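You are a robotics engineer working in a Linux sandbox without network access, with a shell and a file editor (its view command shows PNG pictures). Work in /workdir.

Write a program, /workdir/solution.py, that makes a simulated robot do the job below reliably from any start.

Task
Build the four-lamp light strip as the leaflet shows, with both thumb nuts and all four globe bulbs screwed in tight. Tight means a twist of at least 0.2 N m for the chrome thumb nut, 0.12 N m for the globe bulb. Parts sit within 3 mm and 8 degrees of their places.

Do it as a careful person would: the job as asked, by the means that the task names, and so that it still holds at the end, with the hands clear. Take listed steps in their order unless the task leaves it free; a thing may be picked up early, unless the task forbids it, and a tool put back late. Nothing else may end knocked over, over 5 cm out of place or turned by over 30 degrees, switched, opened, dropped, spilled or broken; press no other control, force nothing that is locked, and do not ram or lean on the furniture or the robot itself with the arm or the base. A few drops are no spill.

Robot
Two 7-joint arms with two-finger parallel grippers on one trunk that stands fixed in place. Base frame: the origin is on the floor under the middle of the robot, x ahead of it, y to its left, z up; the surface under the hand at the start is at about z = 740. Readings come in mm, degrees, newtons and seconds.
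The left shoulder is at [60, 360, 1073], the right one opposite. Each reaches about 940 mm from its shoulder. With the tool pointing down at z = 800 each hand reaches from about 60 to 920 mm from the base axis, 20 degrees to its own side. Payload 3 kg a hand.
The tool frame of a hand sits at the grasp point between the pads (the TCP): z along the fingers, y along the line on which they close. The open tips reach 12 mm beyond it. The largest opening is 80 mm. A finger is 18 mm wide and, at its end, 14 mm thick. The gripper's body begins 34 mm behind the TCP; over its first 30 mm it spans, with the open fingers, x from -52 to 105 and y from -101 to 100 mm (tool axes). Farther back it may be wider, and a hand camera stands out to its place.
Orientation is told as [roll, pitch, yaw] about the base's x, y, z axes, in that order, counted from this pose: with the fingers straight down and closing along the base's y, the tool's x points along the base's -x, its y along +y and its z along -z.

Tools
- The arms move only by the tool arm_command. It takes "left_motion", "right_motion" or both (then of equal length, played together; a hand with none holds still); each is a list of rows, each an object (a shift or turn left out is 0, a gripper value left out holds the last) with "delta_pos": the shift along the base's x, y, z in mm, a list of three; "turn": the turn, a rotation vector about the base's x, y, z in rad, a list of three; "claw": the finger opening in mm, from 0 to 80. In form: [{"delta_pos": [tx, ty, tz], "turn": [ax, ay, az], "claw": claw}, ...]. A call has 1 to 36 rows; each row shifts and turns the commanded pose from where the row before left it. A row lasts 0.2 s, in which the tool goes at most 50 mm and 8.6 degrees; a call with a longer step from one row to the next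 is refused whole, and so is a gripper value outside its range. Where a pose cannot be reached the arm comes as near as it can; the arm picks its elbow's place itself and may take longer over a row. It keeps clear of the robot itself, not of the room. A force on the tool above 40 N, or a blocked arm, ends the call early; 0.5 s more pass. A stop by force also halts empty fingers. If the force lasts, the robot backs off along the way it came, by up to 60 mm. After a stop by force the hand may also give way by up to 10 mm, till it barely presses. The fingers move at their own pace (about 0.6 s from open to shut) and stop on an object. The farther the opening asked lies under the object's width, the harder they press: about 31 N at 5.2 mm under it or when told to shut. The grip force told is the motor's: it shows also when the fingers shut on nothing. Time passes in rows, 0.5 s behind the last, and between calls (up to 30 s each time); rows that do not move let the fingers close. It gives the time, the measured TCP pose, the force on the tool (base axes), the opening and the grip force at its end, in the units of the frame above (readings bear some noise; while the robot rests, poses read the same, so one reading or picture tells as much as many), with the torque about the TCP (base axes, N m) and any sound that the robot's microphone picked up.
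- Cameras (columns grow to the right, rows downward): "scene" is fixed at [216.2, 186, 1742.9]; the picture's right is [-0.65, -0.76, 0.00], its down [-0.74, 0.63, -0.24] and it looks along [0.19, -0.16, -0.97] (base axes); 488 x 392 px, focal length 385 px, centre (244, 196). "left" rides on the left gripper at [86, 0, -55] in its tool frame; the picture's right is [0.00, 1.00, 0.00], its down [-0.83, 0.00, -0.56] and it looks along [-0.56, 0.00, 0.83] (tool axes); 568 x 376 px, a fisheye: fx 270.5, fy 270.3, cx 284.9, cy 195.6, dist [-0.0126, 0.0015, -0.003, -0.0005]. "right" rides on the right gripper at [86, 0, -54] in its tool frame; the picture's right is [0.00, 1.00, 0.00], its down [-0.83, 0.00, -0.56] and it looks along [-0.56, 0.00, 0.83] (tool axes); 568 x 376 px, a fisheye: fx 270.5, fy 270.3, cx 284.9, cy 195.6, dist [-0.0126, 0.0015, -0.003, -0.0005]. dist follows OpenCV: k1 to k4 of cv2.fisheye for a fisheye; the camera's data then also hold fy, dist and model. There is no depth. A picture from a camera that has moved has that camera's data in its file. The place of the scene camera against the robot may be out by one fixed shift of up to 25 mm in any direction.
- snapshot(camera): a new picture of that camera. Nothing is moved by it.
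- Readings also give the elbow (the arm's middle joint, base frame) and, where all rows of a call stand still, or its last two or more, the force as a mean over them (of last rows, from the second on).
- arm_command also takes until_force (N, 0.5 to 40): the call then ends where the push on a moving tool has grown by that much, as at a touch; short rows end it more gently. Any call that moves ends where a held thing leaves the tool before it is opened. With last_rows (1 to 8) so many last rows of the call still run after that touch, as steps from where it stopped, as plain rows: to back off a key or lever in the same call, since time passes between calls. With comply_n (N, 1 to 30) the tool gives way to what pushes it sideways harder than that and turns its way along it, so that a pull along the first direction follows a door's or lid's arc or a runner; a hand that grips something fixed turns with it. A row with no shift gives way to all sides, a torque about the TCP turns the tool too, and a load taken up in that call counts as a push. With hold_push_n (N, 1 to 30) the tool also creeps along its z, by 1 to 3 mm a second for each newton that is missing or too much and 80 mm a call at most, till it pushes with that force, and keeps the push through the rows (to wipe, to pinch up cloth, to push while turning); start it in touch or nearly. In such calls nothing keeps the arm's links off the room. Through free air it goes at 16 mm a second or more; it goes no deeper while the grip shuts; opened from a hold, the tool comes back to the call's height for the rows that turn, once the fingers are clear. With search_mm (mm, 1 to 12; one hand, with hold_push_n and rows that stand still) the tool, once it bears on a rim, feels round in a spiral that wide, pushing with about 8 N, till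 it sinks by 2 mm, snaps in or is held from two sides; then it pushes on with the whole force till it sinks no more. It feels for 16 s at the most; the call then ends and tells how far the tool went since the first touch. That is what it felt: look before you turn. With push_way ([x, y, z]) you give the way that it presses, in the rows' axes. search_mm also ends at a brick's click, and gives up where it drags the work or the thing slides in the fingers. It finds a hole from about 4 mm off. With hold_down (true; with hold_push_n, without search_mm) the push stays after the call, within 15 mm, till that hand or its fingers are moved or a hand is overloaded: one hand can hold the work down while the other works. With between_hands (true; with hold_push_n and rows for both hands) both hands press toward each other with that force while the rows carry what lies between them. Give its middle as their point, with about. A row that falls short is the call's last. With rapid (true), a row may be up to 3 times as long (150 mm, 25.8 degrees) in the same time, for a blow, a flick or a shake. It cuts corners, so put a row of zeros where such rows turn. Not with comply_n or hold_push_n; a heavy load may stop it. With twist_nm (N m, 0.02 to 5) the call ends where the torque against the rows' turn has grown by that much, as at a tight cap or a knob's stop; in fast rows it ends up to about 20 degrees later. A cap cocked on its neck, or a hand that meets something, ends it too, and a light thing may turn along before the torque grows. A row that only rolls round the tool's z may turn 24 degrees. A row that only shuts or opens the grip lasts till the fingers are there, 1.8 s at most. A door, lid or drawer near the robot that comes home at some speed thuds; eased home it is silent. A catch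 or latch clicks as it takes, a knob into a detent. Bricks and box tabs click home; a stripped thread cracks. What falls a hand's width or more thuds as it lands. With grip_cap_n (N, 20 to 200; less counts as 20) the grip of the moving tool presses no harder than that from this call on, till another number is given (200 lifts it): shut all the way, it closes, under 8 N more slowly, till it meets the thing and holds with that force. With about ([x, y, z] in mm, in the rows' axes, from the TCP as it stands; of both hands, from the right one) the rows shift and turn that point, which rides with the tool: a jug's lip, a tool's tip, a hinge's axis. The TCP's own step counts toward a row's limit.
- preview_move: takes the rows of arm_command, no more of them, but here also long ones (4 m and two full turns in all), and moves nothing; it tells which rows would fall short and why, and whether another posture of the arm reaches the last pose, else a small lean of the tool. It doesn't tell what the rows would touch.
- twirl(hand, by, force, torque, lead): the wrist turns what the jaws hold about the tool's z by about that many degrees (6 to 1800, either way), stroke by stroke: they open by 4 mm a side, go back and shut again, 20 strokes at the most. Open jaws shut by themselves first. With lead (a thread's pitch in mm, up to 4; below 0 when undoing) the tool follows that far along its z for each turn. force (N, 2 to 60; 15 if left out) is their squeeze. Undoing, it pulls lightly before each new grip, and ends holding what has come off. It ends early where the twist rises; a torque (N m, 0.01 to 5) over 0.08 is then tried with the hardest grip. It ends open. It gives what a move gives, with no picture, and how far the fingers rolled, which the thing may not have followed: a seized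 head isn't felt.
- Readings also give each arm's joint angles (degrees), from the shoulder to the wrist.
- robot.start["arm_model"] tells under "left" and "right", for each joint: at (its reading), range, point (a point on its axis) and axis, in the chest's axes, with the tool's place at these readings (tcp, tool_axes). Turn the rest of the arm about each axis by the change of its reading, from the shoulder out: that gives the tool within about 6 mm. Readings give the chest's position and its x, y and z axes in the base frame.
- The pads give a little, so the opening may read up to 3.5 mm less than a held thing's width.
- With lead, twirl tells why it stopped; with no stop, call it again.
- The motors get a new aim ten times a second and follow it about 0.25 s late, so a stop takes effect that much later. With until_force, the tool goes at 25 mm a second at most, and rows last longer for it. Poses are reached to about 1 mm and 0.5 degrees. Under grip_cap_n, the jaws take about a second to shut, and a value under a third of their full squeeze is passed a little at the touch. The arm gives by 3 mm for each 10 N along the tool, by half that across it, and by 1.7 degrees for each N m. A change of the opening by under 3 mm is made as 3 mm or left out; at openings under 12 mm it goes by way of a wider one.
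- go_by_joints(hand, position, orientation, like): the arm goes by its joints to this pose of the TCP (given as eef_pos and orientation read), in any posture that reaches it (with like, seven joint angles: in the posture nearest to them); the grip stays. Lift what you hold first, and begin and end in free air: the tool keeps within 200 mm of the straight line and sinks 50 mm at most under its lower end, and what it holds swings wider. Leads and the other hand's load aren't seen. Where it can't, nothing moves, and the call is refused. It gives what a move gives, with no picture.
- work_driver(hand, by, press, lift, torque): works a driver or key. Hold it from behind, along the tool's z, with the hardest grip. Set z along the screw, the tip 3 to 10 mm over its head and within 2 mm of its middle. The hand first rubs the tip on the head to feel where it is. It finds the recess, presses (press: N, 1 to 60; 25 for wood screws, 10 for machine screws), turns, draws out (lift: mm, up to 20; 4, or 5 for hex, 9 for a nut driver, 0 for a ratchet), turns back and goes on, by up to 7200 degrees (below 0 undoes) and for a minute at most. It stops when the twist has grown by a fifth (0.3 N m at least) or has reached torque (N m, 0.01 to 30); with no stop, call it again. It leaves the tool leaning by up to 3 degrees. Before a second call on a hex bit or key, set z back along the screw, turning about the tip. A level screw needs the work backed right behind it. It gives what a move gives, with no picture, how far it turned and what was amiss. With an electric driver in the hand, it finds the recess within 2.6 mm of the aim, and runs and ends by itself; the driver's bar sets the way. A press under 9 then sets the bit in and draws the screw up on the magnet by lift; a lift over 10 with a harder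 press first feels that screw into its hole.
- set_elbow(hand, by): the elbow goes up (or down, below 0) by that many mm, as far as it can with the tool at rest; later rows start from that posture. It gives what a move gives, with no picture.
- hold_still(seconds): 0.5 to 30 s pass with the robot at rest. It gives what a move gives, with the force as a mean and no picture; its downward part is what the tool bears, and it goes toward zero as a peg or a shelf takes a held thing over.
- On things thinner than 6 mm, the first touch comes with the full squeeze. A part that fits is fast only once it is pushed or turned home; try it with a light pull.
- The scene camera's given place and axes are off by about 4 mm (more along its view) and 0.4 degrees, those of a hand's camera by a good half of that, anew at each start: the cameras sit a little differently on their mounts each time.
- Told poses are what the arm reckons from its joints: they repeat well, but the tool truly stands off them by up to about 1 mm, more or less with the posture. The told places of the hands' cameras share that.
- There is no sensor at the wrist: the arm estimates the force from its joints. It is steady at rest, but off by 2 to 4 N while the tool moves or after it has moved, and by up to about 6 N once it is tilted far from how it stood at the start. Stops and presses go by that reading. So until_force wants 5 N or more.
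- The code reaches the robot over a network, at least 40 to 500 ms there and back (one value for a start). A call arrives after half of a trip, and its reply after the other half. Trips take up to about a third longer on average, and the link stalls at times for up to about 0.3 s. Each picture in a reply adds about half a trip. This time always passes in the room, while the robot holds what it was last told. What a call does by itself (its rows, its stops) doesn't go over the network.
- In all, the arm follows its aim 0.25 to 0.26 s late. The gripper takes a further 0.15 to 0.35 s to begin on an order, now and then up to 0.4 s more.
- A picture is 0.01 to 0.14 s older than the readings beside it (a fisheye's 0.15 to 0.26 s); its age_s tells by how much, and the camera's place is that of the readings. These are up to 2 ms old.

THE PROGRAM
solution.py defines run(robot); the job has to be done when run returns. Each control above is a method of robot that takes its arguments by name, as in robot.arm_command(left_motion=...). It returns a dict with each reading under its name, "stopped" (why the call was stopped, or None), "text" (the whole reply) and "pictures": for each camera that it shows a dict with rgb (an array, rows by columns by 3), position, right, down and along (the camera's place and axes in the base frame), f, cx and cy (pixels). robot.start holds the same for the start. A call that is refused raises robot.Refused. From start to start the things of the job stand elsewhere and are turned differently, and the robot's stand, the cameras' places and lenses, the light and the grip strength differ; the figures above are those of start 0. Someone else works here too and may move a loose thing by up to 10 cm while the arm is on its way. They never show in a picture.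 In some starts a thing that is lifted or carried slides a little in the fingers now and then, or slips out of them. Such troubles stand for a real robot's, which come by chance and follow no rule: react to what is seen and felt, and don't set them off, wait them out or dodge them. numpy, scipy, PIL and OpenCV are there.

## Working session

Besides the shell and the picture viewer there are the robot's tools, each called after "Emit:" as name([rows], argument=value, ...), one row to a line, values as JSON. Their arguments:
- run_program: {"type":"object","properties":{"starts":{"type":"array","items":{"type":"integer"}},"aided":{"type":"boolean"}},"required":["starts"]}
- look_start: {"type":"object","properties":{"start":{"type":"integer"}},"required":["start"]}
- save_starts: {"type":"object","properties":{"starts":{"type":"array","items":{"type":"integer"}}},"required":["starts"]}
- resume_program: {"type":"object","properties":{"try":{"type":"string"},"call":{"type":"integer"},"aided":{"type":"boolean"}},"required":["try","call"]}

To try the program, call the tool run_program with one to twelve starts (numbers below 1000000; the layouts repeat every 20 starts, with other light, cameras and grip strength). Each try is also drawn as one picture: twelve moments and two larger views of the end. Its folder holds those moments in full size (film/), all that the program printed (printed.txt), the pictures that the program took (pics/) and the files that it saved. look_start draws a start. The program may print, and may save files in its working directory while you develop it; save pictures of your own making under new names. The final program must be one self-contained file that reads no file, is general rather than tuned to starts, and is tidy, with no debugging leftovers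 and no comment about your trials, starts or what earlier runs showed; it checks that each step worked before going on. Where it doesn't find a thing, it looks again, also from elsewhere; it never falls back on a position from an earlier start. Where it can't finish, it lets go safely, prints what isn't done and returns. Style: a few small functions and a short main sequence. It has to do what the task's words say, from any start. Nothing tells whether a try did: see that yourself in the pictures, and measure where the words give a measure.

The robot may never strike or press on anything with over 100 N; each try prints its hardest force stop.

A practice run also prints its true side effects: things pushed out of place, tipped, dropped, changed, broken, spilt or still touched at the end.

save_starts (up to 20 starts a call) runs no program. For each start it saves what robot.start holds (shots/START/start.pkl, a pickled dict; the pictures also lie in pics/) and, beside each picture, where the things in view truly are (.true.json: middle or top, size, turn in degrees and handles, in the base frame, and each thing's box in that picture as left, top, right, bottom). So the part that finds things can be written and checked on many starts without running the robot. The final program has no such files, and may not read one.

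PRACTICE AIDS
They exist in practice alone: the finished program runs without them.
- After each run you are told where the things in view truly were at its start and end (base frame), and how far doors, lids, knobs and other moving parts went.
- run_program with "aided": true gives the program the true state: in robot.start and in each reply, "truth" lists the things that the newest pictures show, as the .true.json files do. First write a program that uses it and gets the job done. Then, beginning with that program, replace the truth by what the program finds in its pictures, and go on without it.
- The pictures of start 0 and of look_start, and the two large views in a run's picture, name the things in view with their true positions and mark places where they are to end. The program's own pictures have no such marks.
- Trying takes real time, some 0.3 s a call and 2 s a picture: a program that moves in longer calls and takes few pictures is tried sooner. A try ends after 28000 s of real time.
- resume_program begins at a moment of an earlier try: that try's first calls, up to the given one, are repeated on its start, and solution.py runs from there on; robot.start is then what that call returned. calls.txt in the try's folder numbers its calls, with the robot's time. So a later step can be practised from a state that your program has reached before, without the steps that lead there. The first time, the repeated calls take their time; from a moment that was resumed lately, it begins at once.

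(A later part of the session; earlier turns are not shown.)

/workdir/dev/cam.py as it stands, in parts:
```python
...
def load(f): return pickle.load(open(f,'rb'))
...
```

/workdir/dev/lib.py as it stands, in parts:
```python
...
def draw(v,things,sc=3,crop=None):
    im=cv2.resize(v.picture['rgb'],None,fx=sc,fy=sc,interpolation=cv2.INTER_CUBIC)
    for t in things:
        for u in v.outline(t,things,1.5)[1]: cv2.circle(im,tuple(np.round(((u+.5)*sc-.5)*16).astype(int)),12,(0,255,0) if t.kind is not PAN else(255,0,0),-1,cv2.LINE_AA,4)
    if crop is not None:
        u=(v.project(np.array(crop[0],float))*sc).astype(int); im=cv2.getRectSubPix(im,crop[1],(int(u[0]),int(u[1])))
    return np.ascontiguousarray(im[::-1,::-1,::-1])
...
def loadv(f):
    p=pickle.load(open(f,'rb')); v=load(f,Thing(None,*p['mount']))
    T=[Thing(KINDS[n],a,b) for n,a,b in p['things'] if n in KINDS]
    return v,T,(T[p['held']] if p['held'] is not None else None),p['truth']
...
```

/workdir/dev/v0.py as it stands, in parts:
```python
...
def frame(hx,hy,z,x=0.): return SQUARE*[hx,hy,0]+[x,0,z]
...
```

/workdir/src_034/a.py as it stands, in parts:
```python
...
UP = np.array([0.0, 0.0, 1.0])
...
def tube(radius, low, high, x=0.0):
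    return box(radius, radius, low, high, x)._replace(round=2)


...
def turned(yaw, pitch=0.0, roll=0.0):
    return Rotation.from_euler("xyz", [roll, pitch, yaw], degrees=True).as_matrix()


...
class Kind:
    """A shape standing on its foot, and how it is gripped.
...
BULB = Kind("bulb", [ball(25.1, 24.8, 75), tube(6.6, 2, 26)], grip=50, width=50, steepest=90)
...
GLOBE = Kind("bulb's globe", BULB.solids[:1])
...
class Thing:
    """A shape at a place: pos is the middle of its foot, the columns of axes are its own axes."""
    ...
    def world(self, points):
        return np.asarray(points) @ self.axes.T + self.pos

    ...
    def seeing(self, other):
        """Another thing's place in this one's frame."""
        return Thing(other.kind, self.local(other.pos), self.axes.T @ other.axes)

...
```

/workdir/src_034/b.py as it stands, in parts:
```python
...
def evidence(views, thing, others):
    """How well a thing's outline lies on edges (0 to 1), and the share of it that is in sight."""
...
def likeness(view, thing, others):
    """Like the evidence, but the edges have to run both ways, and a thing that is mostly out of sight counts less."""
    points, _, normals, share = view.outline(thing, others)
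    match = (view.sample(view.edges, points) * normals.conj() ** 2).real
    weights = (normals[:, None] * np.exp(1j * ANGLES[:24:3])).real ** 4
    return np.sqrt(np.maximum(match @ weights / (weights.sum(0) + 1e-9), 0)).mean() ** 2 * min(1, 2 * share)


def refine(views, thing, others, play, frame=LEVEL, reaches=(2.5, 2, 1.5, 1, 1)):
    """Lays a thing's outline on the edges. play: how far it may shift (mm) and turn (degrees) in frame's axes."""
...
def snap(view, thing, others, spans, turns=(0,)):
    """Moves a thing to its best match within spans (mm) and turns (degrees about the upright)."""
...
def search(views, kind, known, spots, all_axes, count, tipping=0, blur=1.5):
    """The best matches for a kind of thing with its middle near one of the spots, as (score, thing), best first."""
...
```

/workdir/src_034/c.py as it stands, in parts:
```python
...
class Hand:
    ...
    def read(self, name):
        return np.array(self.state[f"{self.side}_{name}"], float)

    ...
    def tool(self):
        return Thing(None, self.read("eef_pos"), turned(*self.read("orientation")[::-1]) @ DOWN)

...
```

View /workdir/m1.png

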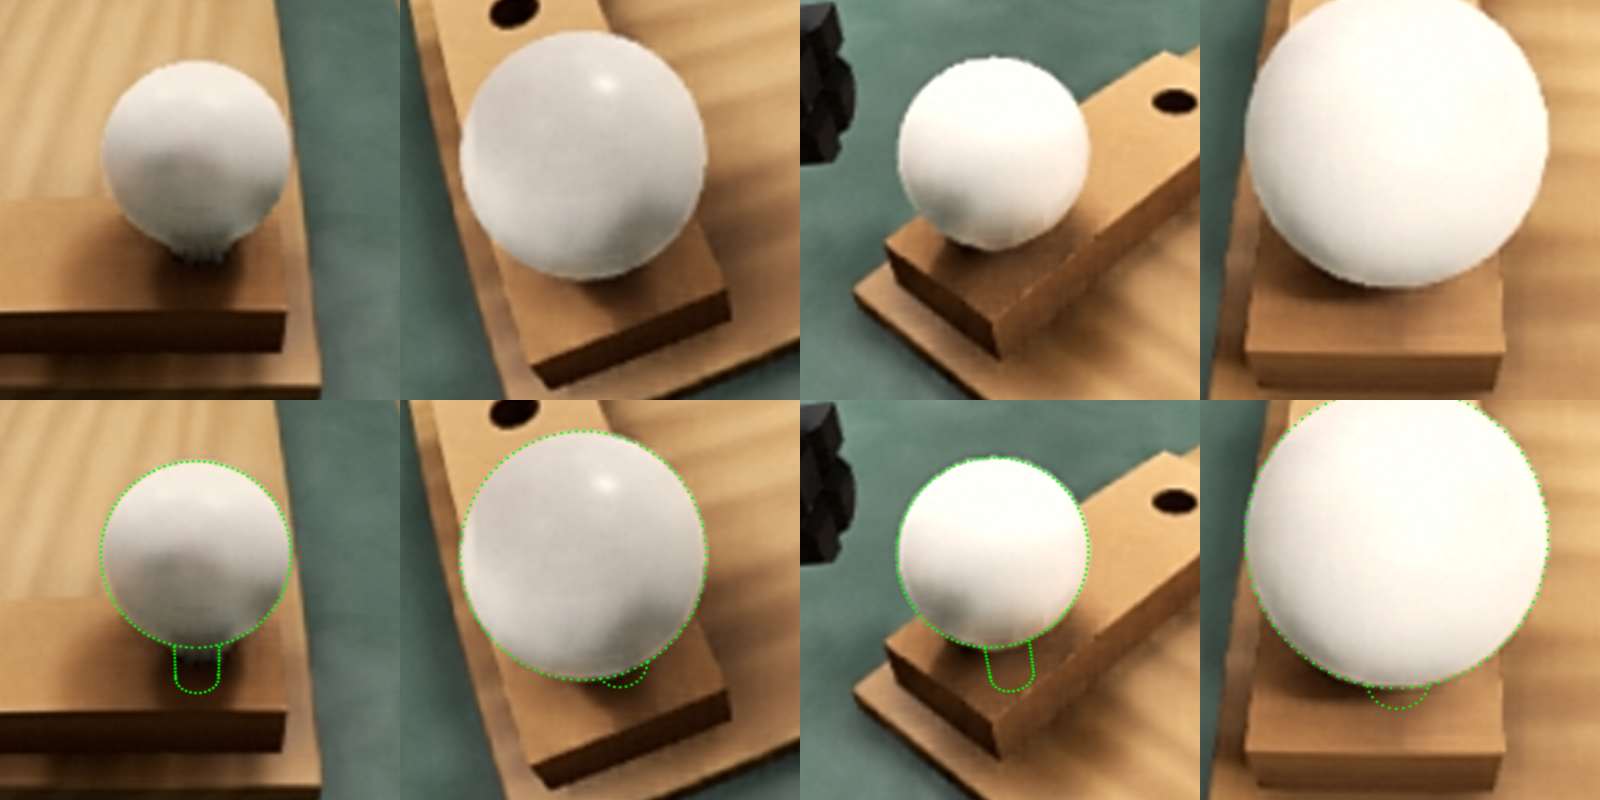

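View /workdir/m.png

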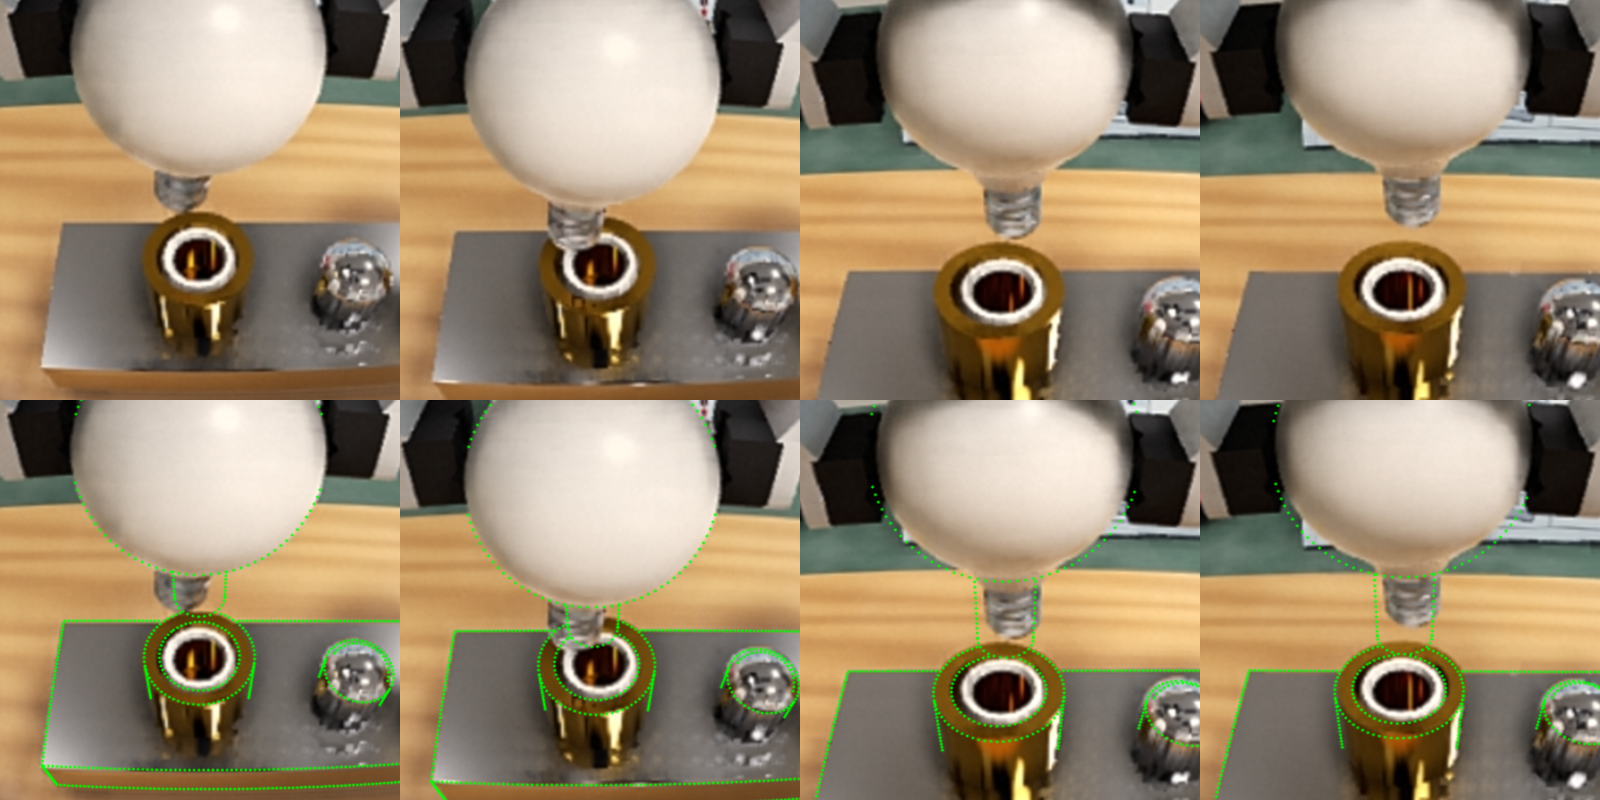

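```bash
cd /workdir && python3 - <<'E'
import pickle
for r,n in (('035_start35',97),('035_start35',105),('035_start35',106),('035_start35',107)):
    p=pickle.load(open(f'runs/{r}/v{n:03d}.pkl','rb')); s=p['state']; print(n,s['left_eef_pos'],s['left_joint angles'],s['left_elbow'])
p=pickle.load(open('shots/0/start.pkl','rb'))
print([j['range'] for j in p['arm_model']['left']['joints']] if 'joints' in p['arm_model']['left'] else p['arm_model']['left'])
E
grep -h ' lower .* True' runs/03[0-5]_start*/log.txt | python3 -c "
import sys,re
for l in sys.stdin:
    m=re.search(r'lower ([\d.]+) True \[\s*([\d.-]+)\s+([\d.-]+)\s+([\d.-]+)',l); z,x,y,zz=map(float,m.groups())
    if abs(z-zz)>1.2: print(l.strip()[:150])
"; ls runs | tail -40 | tr '\n' ' '
```

```text
97 [335.8, 294.1, 848.9] [-33.9, -22.1, 64.0, 173.4, 51.6, 25.5, -20.6] [30.2, 251.0, 1379.1]
105 [335.1, 290.5, 890.6] [54.6, -35.9, -55.1, 173.3, -48.1, 40.2, 46.0] [29.9, 518.9, 1357.0]
106 [336.3, 290.4, 850.2] [60.5, -21.5, -62.0, 173.3, -48.8, 25.6, 46.2] [84.0, 466.0, 1381.0]
107 [487.4, 206.7, 888.6] [124.8, -11.8, -107.6, 145.4, -21.0, 33.0, 34.7] [175.0, 387.9, 1376.9]
{'at': [0.22, -5.39, 3.3, 121.39, 0.36, 64.0, 3.31], 'range': [[-164.0, 164.0], [-99.0, 99.0], [-164.0, 164.0], [6.0, 174.0], [-164.0, 164.0], [-33.0, 179.0], [-209.0, 119.0]], 'point': [[60.0, 360.0, 0.0], [60.0, 360.0, 0.0], [30.3, 360.1, 314.6], [112.3, 355.1, 322.3], [492.9, 332.3, 228.1], [492.9, 332.3, 228.1], [580.7, 327.1, 121.1]], 'axis': [[0.0, 0.0, -1.0], [0.0038, 1.0, 0.0], [0.0939, -0.0004, -0.9956], [0.0611, 0.9981, 0.0054], [-0.8972, 0.0526, 0.4385], [0.0583, 0.9983, -0.0003], [0.0001, 0.0003, 1.0]], 'slides': [False, False, False, False, False, False, False], 'tcp': [580.7, 327.1, 21.1], 'tool_axes': [[-1.0, 0.0007, 0.0001], [0.0007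, 1.0, -0.0003], [-0.0001, -0.0003, -1.0]]}
94.4   lower 792.5 True [485.5  -3.1 795.1] F [-0.2  2.5  4.8]
146.8   lower 792.0 True [ 485.6 -108.   794.1] F [1.7 0.4 5.8]
293.2   lower 796.3 True [484.3 -55.6 798.1] F [0.1 2.5 6.8]
372.7   lower 795.3 True [485.1 101.7 797.7] F [0.8 1.3 7.1]
403.2   lower 795.1 True [ 485.3 -108.7  797.1] F [-0.5 -0.3  6.5]
435.9   lower 795.0 True [486.2 206.5 797.2] F [-1.4 -0.2  9.6]
92.3   lower 792.4 True [484.4  -2.8 794.8] F [-1.9  2.5  5.6]
200.5   lower 770.2 True [485.3 -55.  772.8] F [-0.3  1.5  5.3]
261.9   lower 774.3 True [485.5  49.5 776.9] F [0.5 2.5 4. ]
159.9   lower 791.3 True [ 485.6 -107.7  793.2] F [-3.5  0.4  5.7]
250.7   lower 769.8 True [486.2 153.5 771.9] F [ 0.3 -0.2  5. ]
124.1   lower 789.4 True [362.3 -17.2 790.6] F [-0.5  0.8  0. ]
149.4   lower 789.4 True [332.9 153.9 790.6] F [-0.4  0.7  0.4]
160.5   lower 792.0 True [485.  101.7 794.6] F [-2.5  0.8  5.3]
175.5   lower 789.4 True [ 332.6 -121.3  790.6] F [-2.1  0.4 -0.1]
187.6   lower 792.4 True [ 484.8 -108.3  794.5] F [-1.8  1.1  5.2]
244.1   lower 769.5 True [485.6 -57.1 772.8] F [-1.8  1.8  4.9]
270.9   lower 768.7 True [485.3 153.2 771.7] F [-0.9  0.6  5. ]
897.1   lower 795.0 True [ 485.8 -108.3  797.5] F [0.6 3.  5.6]
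1340.2   lower 800.9 True [337.1 290.4 812.2] F [-1.3  1.5 -0.1]
102.7   lower 792.3 True [484.3  -2.6 794.5] F [0.1 2.5 5.1]
160.6   lower 791.5 True [ 485.6 -108.1  794.3] F [0.4 1.6 6.1]
222.9   lower 769.9 True [486.3 -55.1 772.5] F [-0.4 -0.2  4.9]
755.8   lower 796.0 True [484.1 102.5 797.9] F [0.1 0.5 6.9]
013_start0 014_start0 014_start1 014_start2 014_start3 015_start2 016_start0 017_start0 018_start0 019_start0 020_start3 021_start0 021_start1 021_start4 021_start5 022_start0 022_start1 022_start15 022_start17 023_start17 024_start2 024_start3 025_start2 025_start3 026_start2 026_start3 027_start6 027_start7 028_start2 029_start6 030_start7 030_start8 031_start8 032_start8 033_start8 034_start8 035_start23 035_start24 035_start35 035_start37 
```

```bash
cd /workdir && for r in runs/02[1-9]* runs/03*; do echo -n "$(basename $r):$(ls $r/v*.pkl 2>/dev/null | wc -l) "; done; echo; cat > dev/t23.py <<'E'
exec(open('/workdir/dev/lib.py').read())
# cache of first held views
import os,re
out=[]
for r in sorted(glob.glob('runs/02[1-7]*')+glob.glob('runs/035*')):
    prev=None
    for f in sorted(glob.glob(r+'/v*.pkl')):
        p=pickle.load(open(f,'rb'))
        if p['held'] is not None:
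            out.append([f,p['things'][p['held']][0],prev!=p['held'],True])
            if prev==p['held']: out[-2][3]=False
        prev=p['held']
pickle.dump(out,open('dev/held.pkl','wb'))
import collections
print(collections.Counter((k,first,last) for f,k,first,last in out))
E
python3 dev/t23.py
```

```text
021_start0:60 021_start1:60 021_start4:69 021_start5:65 022_start0:83 022_start1:84 022_start15:82 022_start17:51 023_start17:0 024_start2:96 024_start3:24 025_start2:93 025_start3:72 026_start2:135 026_start3:293 027_start6:22 027_start7:22 028_start2:0 029_start6:72 030_start7:67 030_start8:67 031_start8:0 032_start8:17 033_start8:34 034_start8:38 035_start23:68 035_start24:109 035_start35:152 035_start37:78 
Counter({('cover', False, False): 150, ('lampholder', True, True): 70, ('sleeve', False, False): 34, ('spacer', True, True): 28, ('cover', True, True): 27, ('sleeve', True, True): 24, ('bulb', True, True): 23, ('bulb', False, False): 20, ('thumb nut', True, True): 14, ('cover', True, False): 11, ('cover', False, True): 11, ('thumb nut', False, False): 10, ('sleeve', True, False): 4, ('sleeve', False, True): 4, ('thumb nut', True, False): 2, ('thumb nut', False, True): 2, ('bulb', True, False): 2, ('bulb', False, True): 2, ('lampholder', True, False): 1, ('lampholder', False, True): 1})
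```

```bash
cd /workdir && cat > dev/t24.py <<'E'
exec(open('/workdir/dev/lib.py').read())
H=pickle.load(open('dev/held.pkl','rb'))
import collections
res=collections.defaultdict(list)
for f,k,first,last in H:
    if not first or k=='cover': continue
    v,T,h,truth=loadv(f); others=[t for t in T if t is not h]; frame=turned(v.tool.yaw-180)
    g0=v.tool.seeing(h)
    a=Thing(h.kind,h.pos,h.axes); snap(v,a,others,[0,0,20]); b=Thing(h.kind,a.pos,a.axes)
    refine([v],a,others,[0.3,0.5,3,0.3,0.3,3*bool(h.kind.period)],frame)
    refine([v],b,others,[3,0.5,3,0.3,0.3,3*bool(h.kind.period)],frame,reaches=(2.5,2,1.5,1,1,1,1))
    da,db=v.tool.seeing(a).pos-g0.pos,v.tool.seeing(b).pos-g0.pos
    print(f[5:],k,'OK ' if last else 'BAD','tight',da,'%.2f'%evidence([v],a,others)[0],'free',db,'%.2f'%evidence([v],b,others)[0],flush=True) if not last or abs(db[0])>0.8 or abs(da[2])>1.5 else None
    if last: res[k].append(np.r_[da,db,evidence([v],b,others)[0]-evidence([v],a,others)[0]])
for k,r in res.items(): print(k,len(r),'median',np.median(r,0),'std',np.std(r,0))
E
python3 dev/t24.py
```

```text
021_start0/v022.pkl lampholder OK  tight [-0.1  -0.51  0.01] 0.42 free [-1.   -0.52  0.66] 0.48
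021_start1/v014.pkl lampholder OK  tight [-0.08  0.16 -0.07] 0.36 free [-0.8   0.15  0.44] 0.39
021_start1/v022.pkl lampholder OK  tight [ 0.04  0.15 -1.06] 0.45 free [ 0.83  0.12 -1.96] 0.41
021_start4/v014.pkl lampholder OK  tight [-0.1   0.02 -0.34] 0.38 free [-0.94  0.07  0.29] 0.42
021_start4/v022.pkl lampholder OK  tight [-0.09  0.08  0.09] 0.40 free [-0.98  0.07  0.74] 0.46
021_start5/v010.pkl lampholder OK  tight [-0.12  0.04 -0.21] 0.43 free [-0.96  0.1   0.39] 0.45
022_start0/v010.pkl lampholder BAD tight [-0.1   0.07 -0.49] 0.43 free [-0.9   0.09  0.14] 0.45
022_start0/v027.pkl lampholder OK  tight [-0.11 -0.13  0.04] 0.43 free [-0.96 -0.1   0.59] 0.44
022_start0/v082.pkl bulb OK  tight [-0.07 -0.02  0.29] 0.41 free [-1.   -0.08  0.59] 0.49
022_start1/v056.pkl sleeve OK  tight [0.09 0.09 0.23] 0.78 free [ 0.81  0.09 -0.27] 0.77
022_start1/v083.pkl bulb OK  tight [-0.07 -0.03  0.45] 0.42 free [-1.28 -0.04  0.81] 0.46
022_start15/v042.pkl thumb nut OK  tight [ -0.02   0.18 -20.02] 0.20 free [  0.69   0.14 -20.34] 0.19
022_start15/v077.pkl bulb OK  tight [-0.02  0.12  2.46] 0.44 free [-0.23  0.13  2.53] 0.43
022_start17/v018.pkl lampholder OK  tight [-0.03  0.2  14.72] 0.60 free [-0.48  0.18 15.16] 0.60
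022_start17/v038.pkl thumb nut OK  tight [ -0.12   0.04 -17.15] 0.18 free [ -0.02   0.05 -17.2 ] 0.18
022_start17/v041.pkl thumb nut OK  tight [-0.03  0.08  0.4 ] 0.22 free [-1.32  0.01  1.54] 0.28
024_start2/v033.pkl lampholder OK  tight [-0.1  -0.39 -0.53] 0.42 free [-1.27 -0.34  0.34] 0.43
024_start2/v042.pkl lampholder OK  tight [-0.14 -0.07  0.2 ] 0.50 free [-1.11 -0.14  0.76] 0.53
025_start3/v015.pkl lampholder OK  tight [-0.07  0.05  0.27] 0.50 free [-0.86  0.02  0.73] 0.49
025_start3/v043.pkl lampholder OK  tight [-0.14  0.19  0.36] 0.54 free [-0.85  0.16  0.87] 0.55
026_start2/v093.pkl sleeve BAD tight [ 0.03  0.18 -0.64] 0.77 free [ 0.24  0.19 -0.77] 0.76
026_start3/v010.pkl lampholder OK  tight [-0.07  0.12  0.19] 0.33 free [-1.23  0.21  0.84] 0.38
026_start3/v014.pkl lampholder OK  tight [-0.08  0.25 -0.16] 0.37 free [-0.85  0.3   0.55] 0.42
027_start7/v010.pkl lampholder OK  tight [-0.1   0.11  0.19] 0.39 free [-0.95  0.17  0.82] 0.42
035_start24/v041.pkl thumb nut BAD tight [-0.03 -0.    0.58] 0.35 free [-1.49 -0.05  1.54] 0.47
035_start24/v047.pkl sleeve BAD tight [ 0.11 -0.01  0.57] 0.58 free [ 2.33 -0.08 -0.78] 0.70
035_start24/v057.pkl sleeve BAD tight [0.07 0.01 1.25] 0.48 free [ 3.53 -0.17 -0.76] 0.72
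035_start24/v072.pkl sleeve BAD tight [-0.13  0.06 -1.96] 0.66 free [-1.95 -0.02 -0.82] 0.73
035_start35/v043.pkl thumb nut BAD tight [ -0.03   0.19 -19.64] 0.10 free [  0.74   0.12 -19.87] 0.07
035_start35/v081.pkl sleeve OK  tight [ 0.1  -0.28 -0.16] 0.79 free [ 0.9  -0.31 -0.66] 0.81
035_start35/v107.pkl bulb BAD tight [-0.01  0.01  0.53] 0.47 free [-0.09  0.01  0.56] 0.46
035_start35/v141.pkl bulb BAD tight [0.44 0.09 2.93] 0.17 free [ 1.71 -0.05  2.47] 0.17
035_start37/v014.pkl lampholder OK  tight [-0.07  0.28  0.1 ] 0.42 free [-1.    0.34  0.95] 0.45
035_start37/v050.pkl sleeve OK  tight [ 0.08 -0.04  0.26] 0.71 free [ 0.83 -0.03 -0.19] 0.71
035_start37/v077.pkl bulb OK  tight [-0.07  0.35  0.22] 0.34 free [-1.07  0.31  0.51] 0.36
lampholder 70 median [-0.05  0.09  0.08 -0.52  0.11  0.38  0.01] std [0.04 0.18 1.79 0.43 0.18 1.86 0.02]
spacer 28 median [ 0.    0.06 -0.18  0.08  0.06 -0.17  0.  ] std [0.01 0.09 0.24 0.25 0.1  0.3  0.01]
thumb nut 14 median [-0.    0.04  0.16 -0.09  0.03  0.2   0.01] std [0.03 0.07 6.6  0.53 0.06 6.73 0.02]
sleeve 24 median [ 0.04 -0.05 -0.21  0.41 -0.04 -0.31  0.  ] std [0.03 0.18 0.25 0.31 0.18 0.21 0.01]
bulb 23 median [-0.01  0.01  0.29 -0.05  0.02  0.43  0.  ] std [0.04 0.11 0.51 0.43 0.11 0.54 0.02]
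```

```bash
cd /workdir && cat > dev/t25.py <<'E'
exec(open('/workdir/dev/lib.py').read())
H=pickle.load(open('dev/held.pkl','rb'))
CAP=Kind('cap',[tube(6.6,-48,-30)])
ims=[]
for f,k,first,last in H:
    if k!='bulb' or not (first or last): continue
    v,T,h,truth=loadv(f); others=[t for t in T if t is not h]; frame=turned(v.tool.yaw-180)
    g=Thing(GLOBE,h.grasp_point-50*UP); snap(v,g,others,[6,6,8]); refine([v],g,others,[3,0.5,3,0,0,0],frame)
    c=g.pos+50*UP; t0=time.time()
    caps=[Thing(CAP,c,frame@turned(0,p,r)@frame.T@h.axes) for p,r in product(range(-15,16,5),repeat=2)]
    for cap in caps: refine([v],cap,[g],[0,0,0,4,4,0],reaches=(3,2,1.5,1))
    s=np.array([likeness(v,cap,[g]) for cap in caps]); b=caps[s.argmax()]
    far=[i for i,cap in enumerate(caps) if np.linalg.norm(cap.axes[:,2]-b.axes[:,2])>0.04]
    foot=c-50*b.axes[:,2]
    print(f[5:],last,'globe',(c-h.grasp_point)@frame,'foot',(foot-h.pos)@frame,'%.2f second %.2f'%(s.max(),s[far].max()),'%.1fs'%(time.time()-t0),flush=True)
    ims.append(draw(v,[g,b],3,(c-38*b.axes[:,2],(200,240))))
while len(ims)%9: ims.append(ims[0]*0)
cv2.imwrite('m.png',np.vstack([np.hstack(ims[i:i+9]) for i in range(0,len(ims),9)]))
E
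python3 dev/t25.py
```

```text
022_start0/v070.pkl True globe [ 0.04 -0.07 -0.67] foot [ 2.41  0.09 -0.61] 0.45 second 0.25 0.2s
022_start0/v074.pkl True globe [-0.27  0.04 -0.39] foot [ 2.33  0.7  -0.31] 0.46 second 0.21 0.2s
022_start0/v078.pkl True globe [ 0.39  0.01 -0.38] foot [ 1.26 -0.25 -0.37] 0.45 second 0.21 0.1s
022_start0/v082.pkl True globe [ 1.14 -0.09 -0.66] foot [-14.12   0.38   1.76] 0.39 second 0.32 0.1s
022_start1/v071.pkl True globe [ 0.2   0.27 -0.36] foot [-14.8    0.04   2.  ] 0.36 second 0.34 0.2s
022_start1/v075.pkl True globe [ 0.63  0.21 -0.51] foot [ 0.82 -0.14 -0.51] 0.33 second 0.30 0.2s
022_start1/v079.pkl True globe [ 0.05  0.13 -0.84] foot [ 4.42  0.1  -0.64] 0.41 second 0.22 0.2s
022_start1/v083.pkl True globe [ 1.36  0.01 -0.92] foot [-14.37   0.27   1.7 ] 0.49 second 0.25 0.2s
022_start15/v069.pkl True globe [-0.11 -0.01 -0.57] foot [-15.51   0.06   1.83] 0.40 second 0.27 0.2s
022_start15/v073.pkl True globe [-0.03  0.02 -0.15] foot [-15.05   0.5    2.13] 0.39 second 0.32 0.2s
022_start15/v077.pkl True globe [ 0.27  0.21 -2.58] foot [-14.31  -0.54  -0.4 ] 0.41 second 0.23 0.2s
022_start15/v081.pkl True globe [0.01 0.05 0.06] foot [-15.08  -0.26   2.36] 0.45 second 0.39 0.2s
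035_start24/v096.pkl True globe [-0.09 -0.01  0.12] foot [-14.77   1.23   2.39] 0.45 second 0.35 0.1s
035_start24/v100.pkl True globe [-0.3  -0.14  0.05] foot [  2.45 -14.06   2.19] 0.29 second 0.28 0.2s
035_start24/v104.pkl True globe [-0.31 -0.09 -0.39] foot [-14.58   0.41   1.72] 0.40 second 0.18 0.1s
035_start24/v108.pkl True globe [ 0.36  0.   -0.17] foot [4.91 0.84 0.04] 0.44 second 0.41 0.1s
035_start35/v086.pkl True globe [-0.4  -0.24 -0.05] foot [ 3.23 -0.61  0.09] 0.35 second 0.26 0.1s
035_start35/v090.pkl True globe [ 0.13 -0.02  0.17] foot [8.65 1.75 0.9 ] 0.33 second 0.26 0.1s
035_start35/v094.pkl True globe [ 0.11 -0.07 -0.26] foot [ 2.93  0.1  -0.18] 0.39 second 0.37 0.1s
035_start35/v107.pkl False globe [ 0.1  -0.01 -0.58] foot [ 1.5   5.88 -0.21] 0.39 second 0.31 0.1s
035_start35/v119.pkl True globe [ 0.12 -0.02  0.04] foot [-5.31  4.52  0.55] 0.32 second 0.32 0.1s
035_start35/v141.pkl False globe [ 6.21  0.06 -3.58] foot [10.32 -1.81 -3.38] 0.49 second 0.38 0.2s
035_start35/v151.pkl True globe [ 1.66  0.   -0.36] foot [ 6.12 -2.13 -0.12] 0.44 second 0.25 0.1s
035_start37/v065.pkl True globe [ 0.34  0.09 -0.5 ] foot [ 2.94 -0.2  -0.43] 0.25 second 0.25 0.1s
035_start37/v069.pkl True globe [ 0.05 -0.04 -0.83] foot [ 2.66  0.52 -0.77] 0.37 second 0.30 0.1s
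035_start37/v073.pkl True globe [ 0.17 -0.04 -0.58] foot [ 5.01 -0.08 -0.34] 0.29 second 0.28 0.1s
035_start37/v077.pkl True globe [ 1.01  0.68 -0.37] foot [ 3.26  1.77 -0.32] 0.44 second 0.27 0.1s
```

View /workdir/m.png

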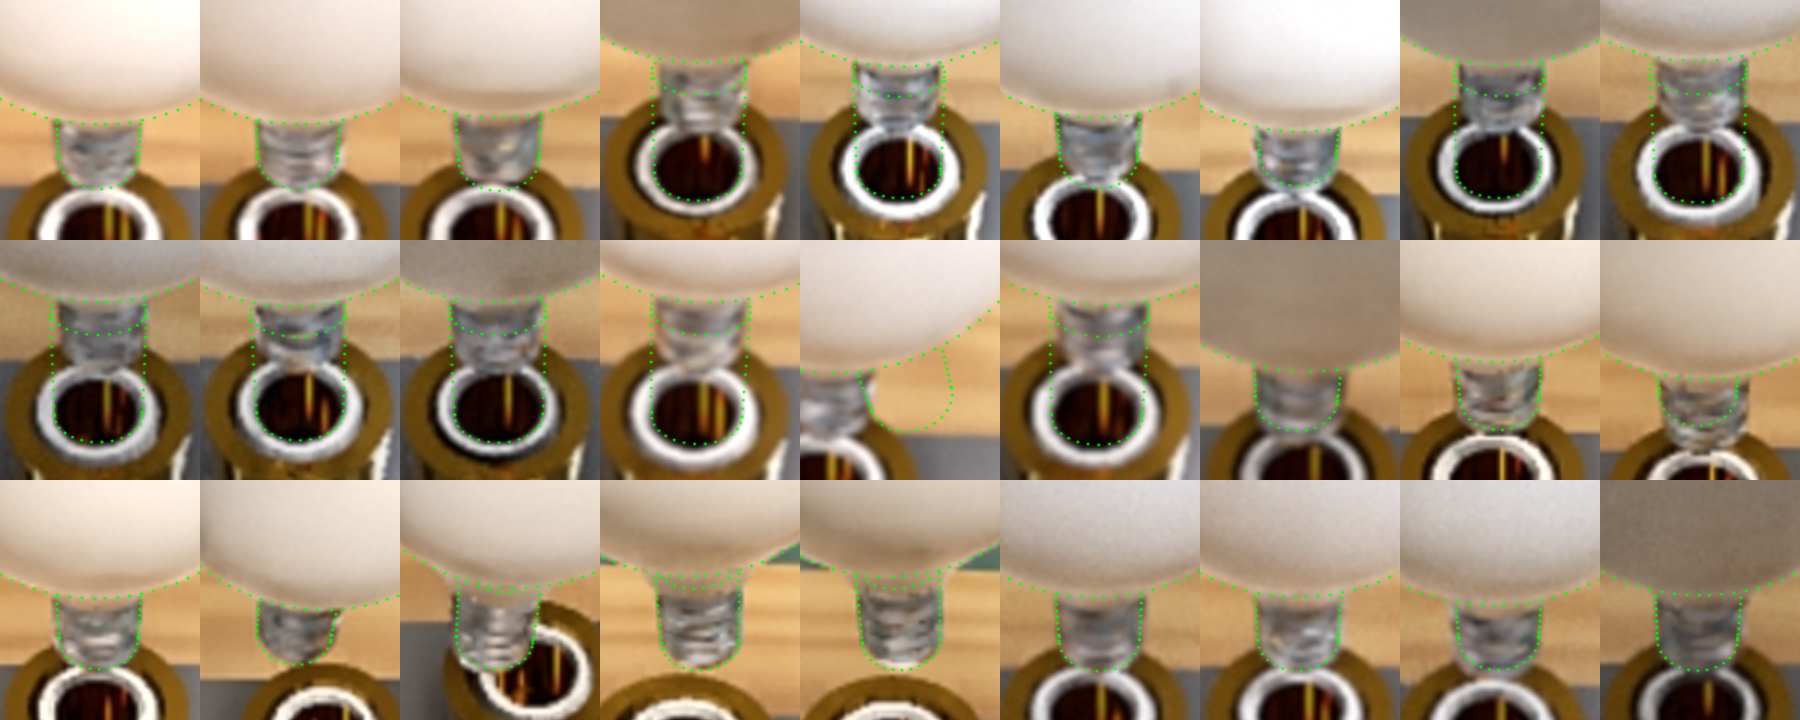

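```bash
cd /workdir && python3 - <<'E'
exec(open('/workdir/dev/lib.py').read())
ims=[]
for n in (130,131,135,136,137):
    v,T,h,truth=loadv(f'runs/035_start35/v{n:03d}.pkl')
    b=max([t for t in T if t.kind is BULB],key=lambda t:t.pos[1])
    if n>=135: b=Thing(BULB,[355.6,499,743.75],turned(2,66))
    ims.append(np.vstack([draw(v,[],7,(b.world([0,0,12]),(360,360))),draw(v,[b],7,(b.world([0,0,12]),(360,360)))]))
cv2.imwrite('m.png',np.hstack(ims))
E
```

```text
(no output)
```

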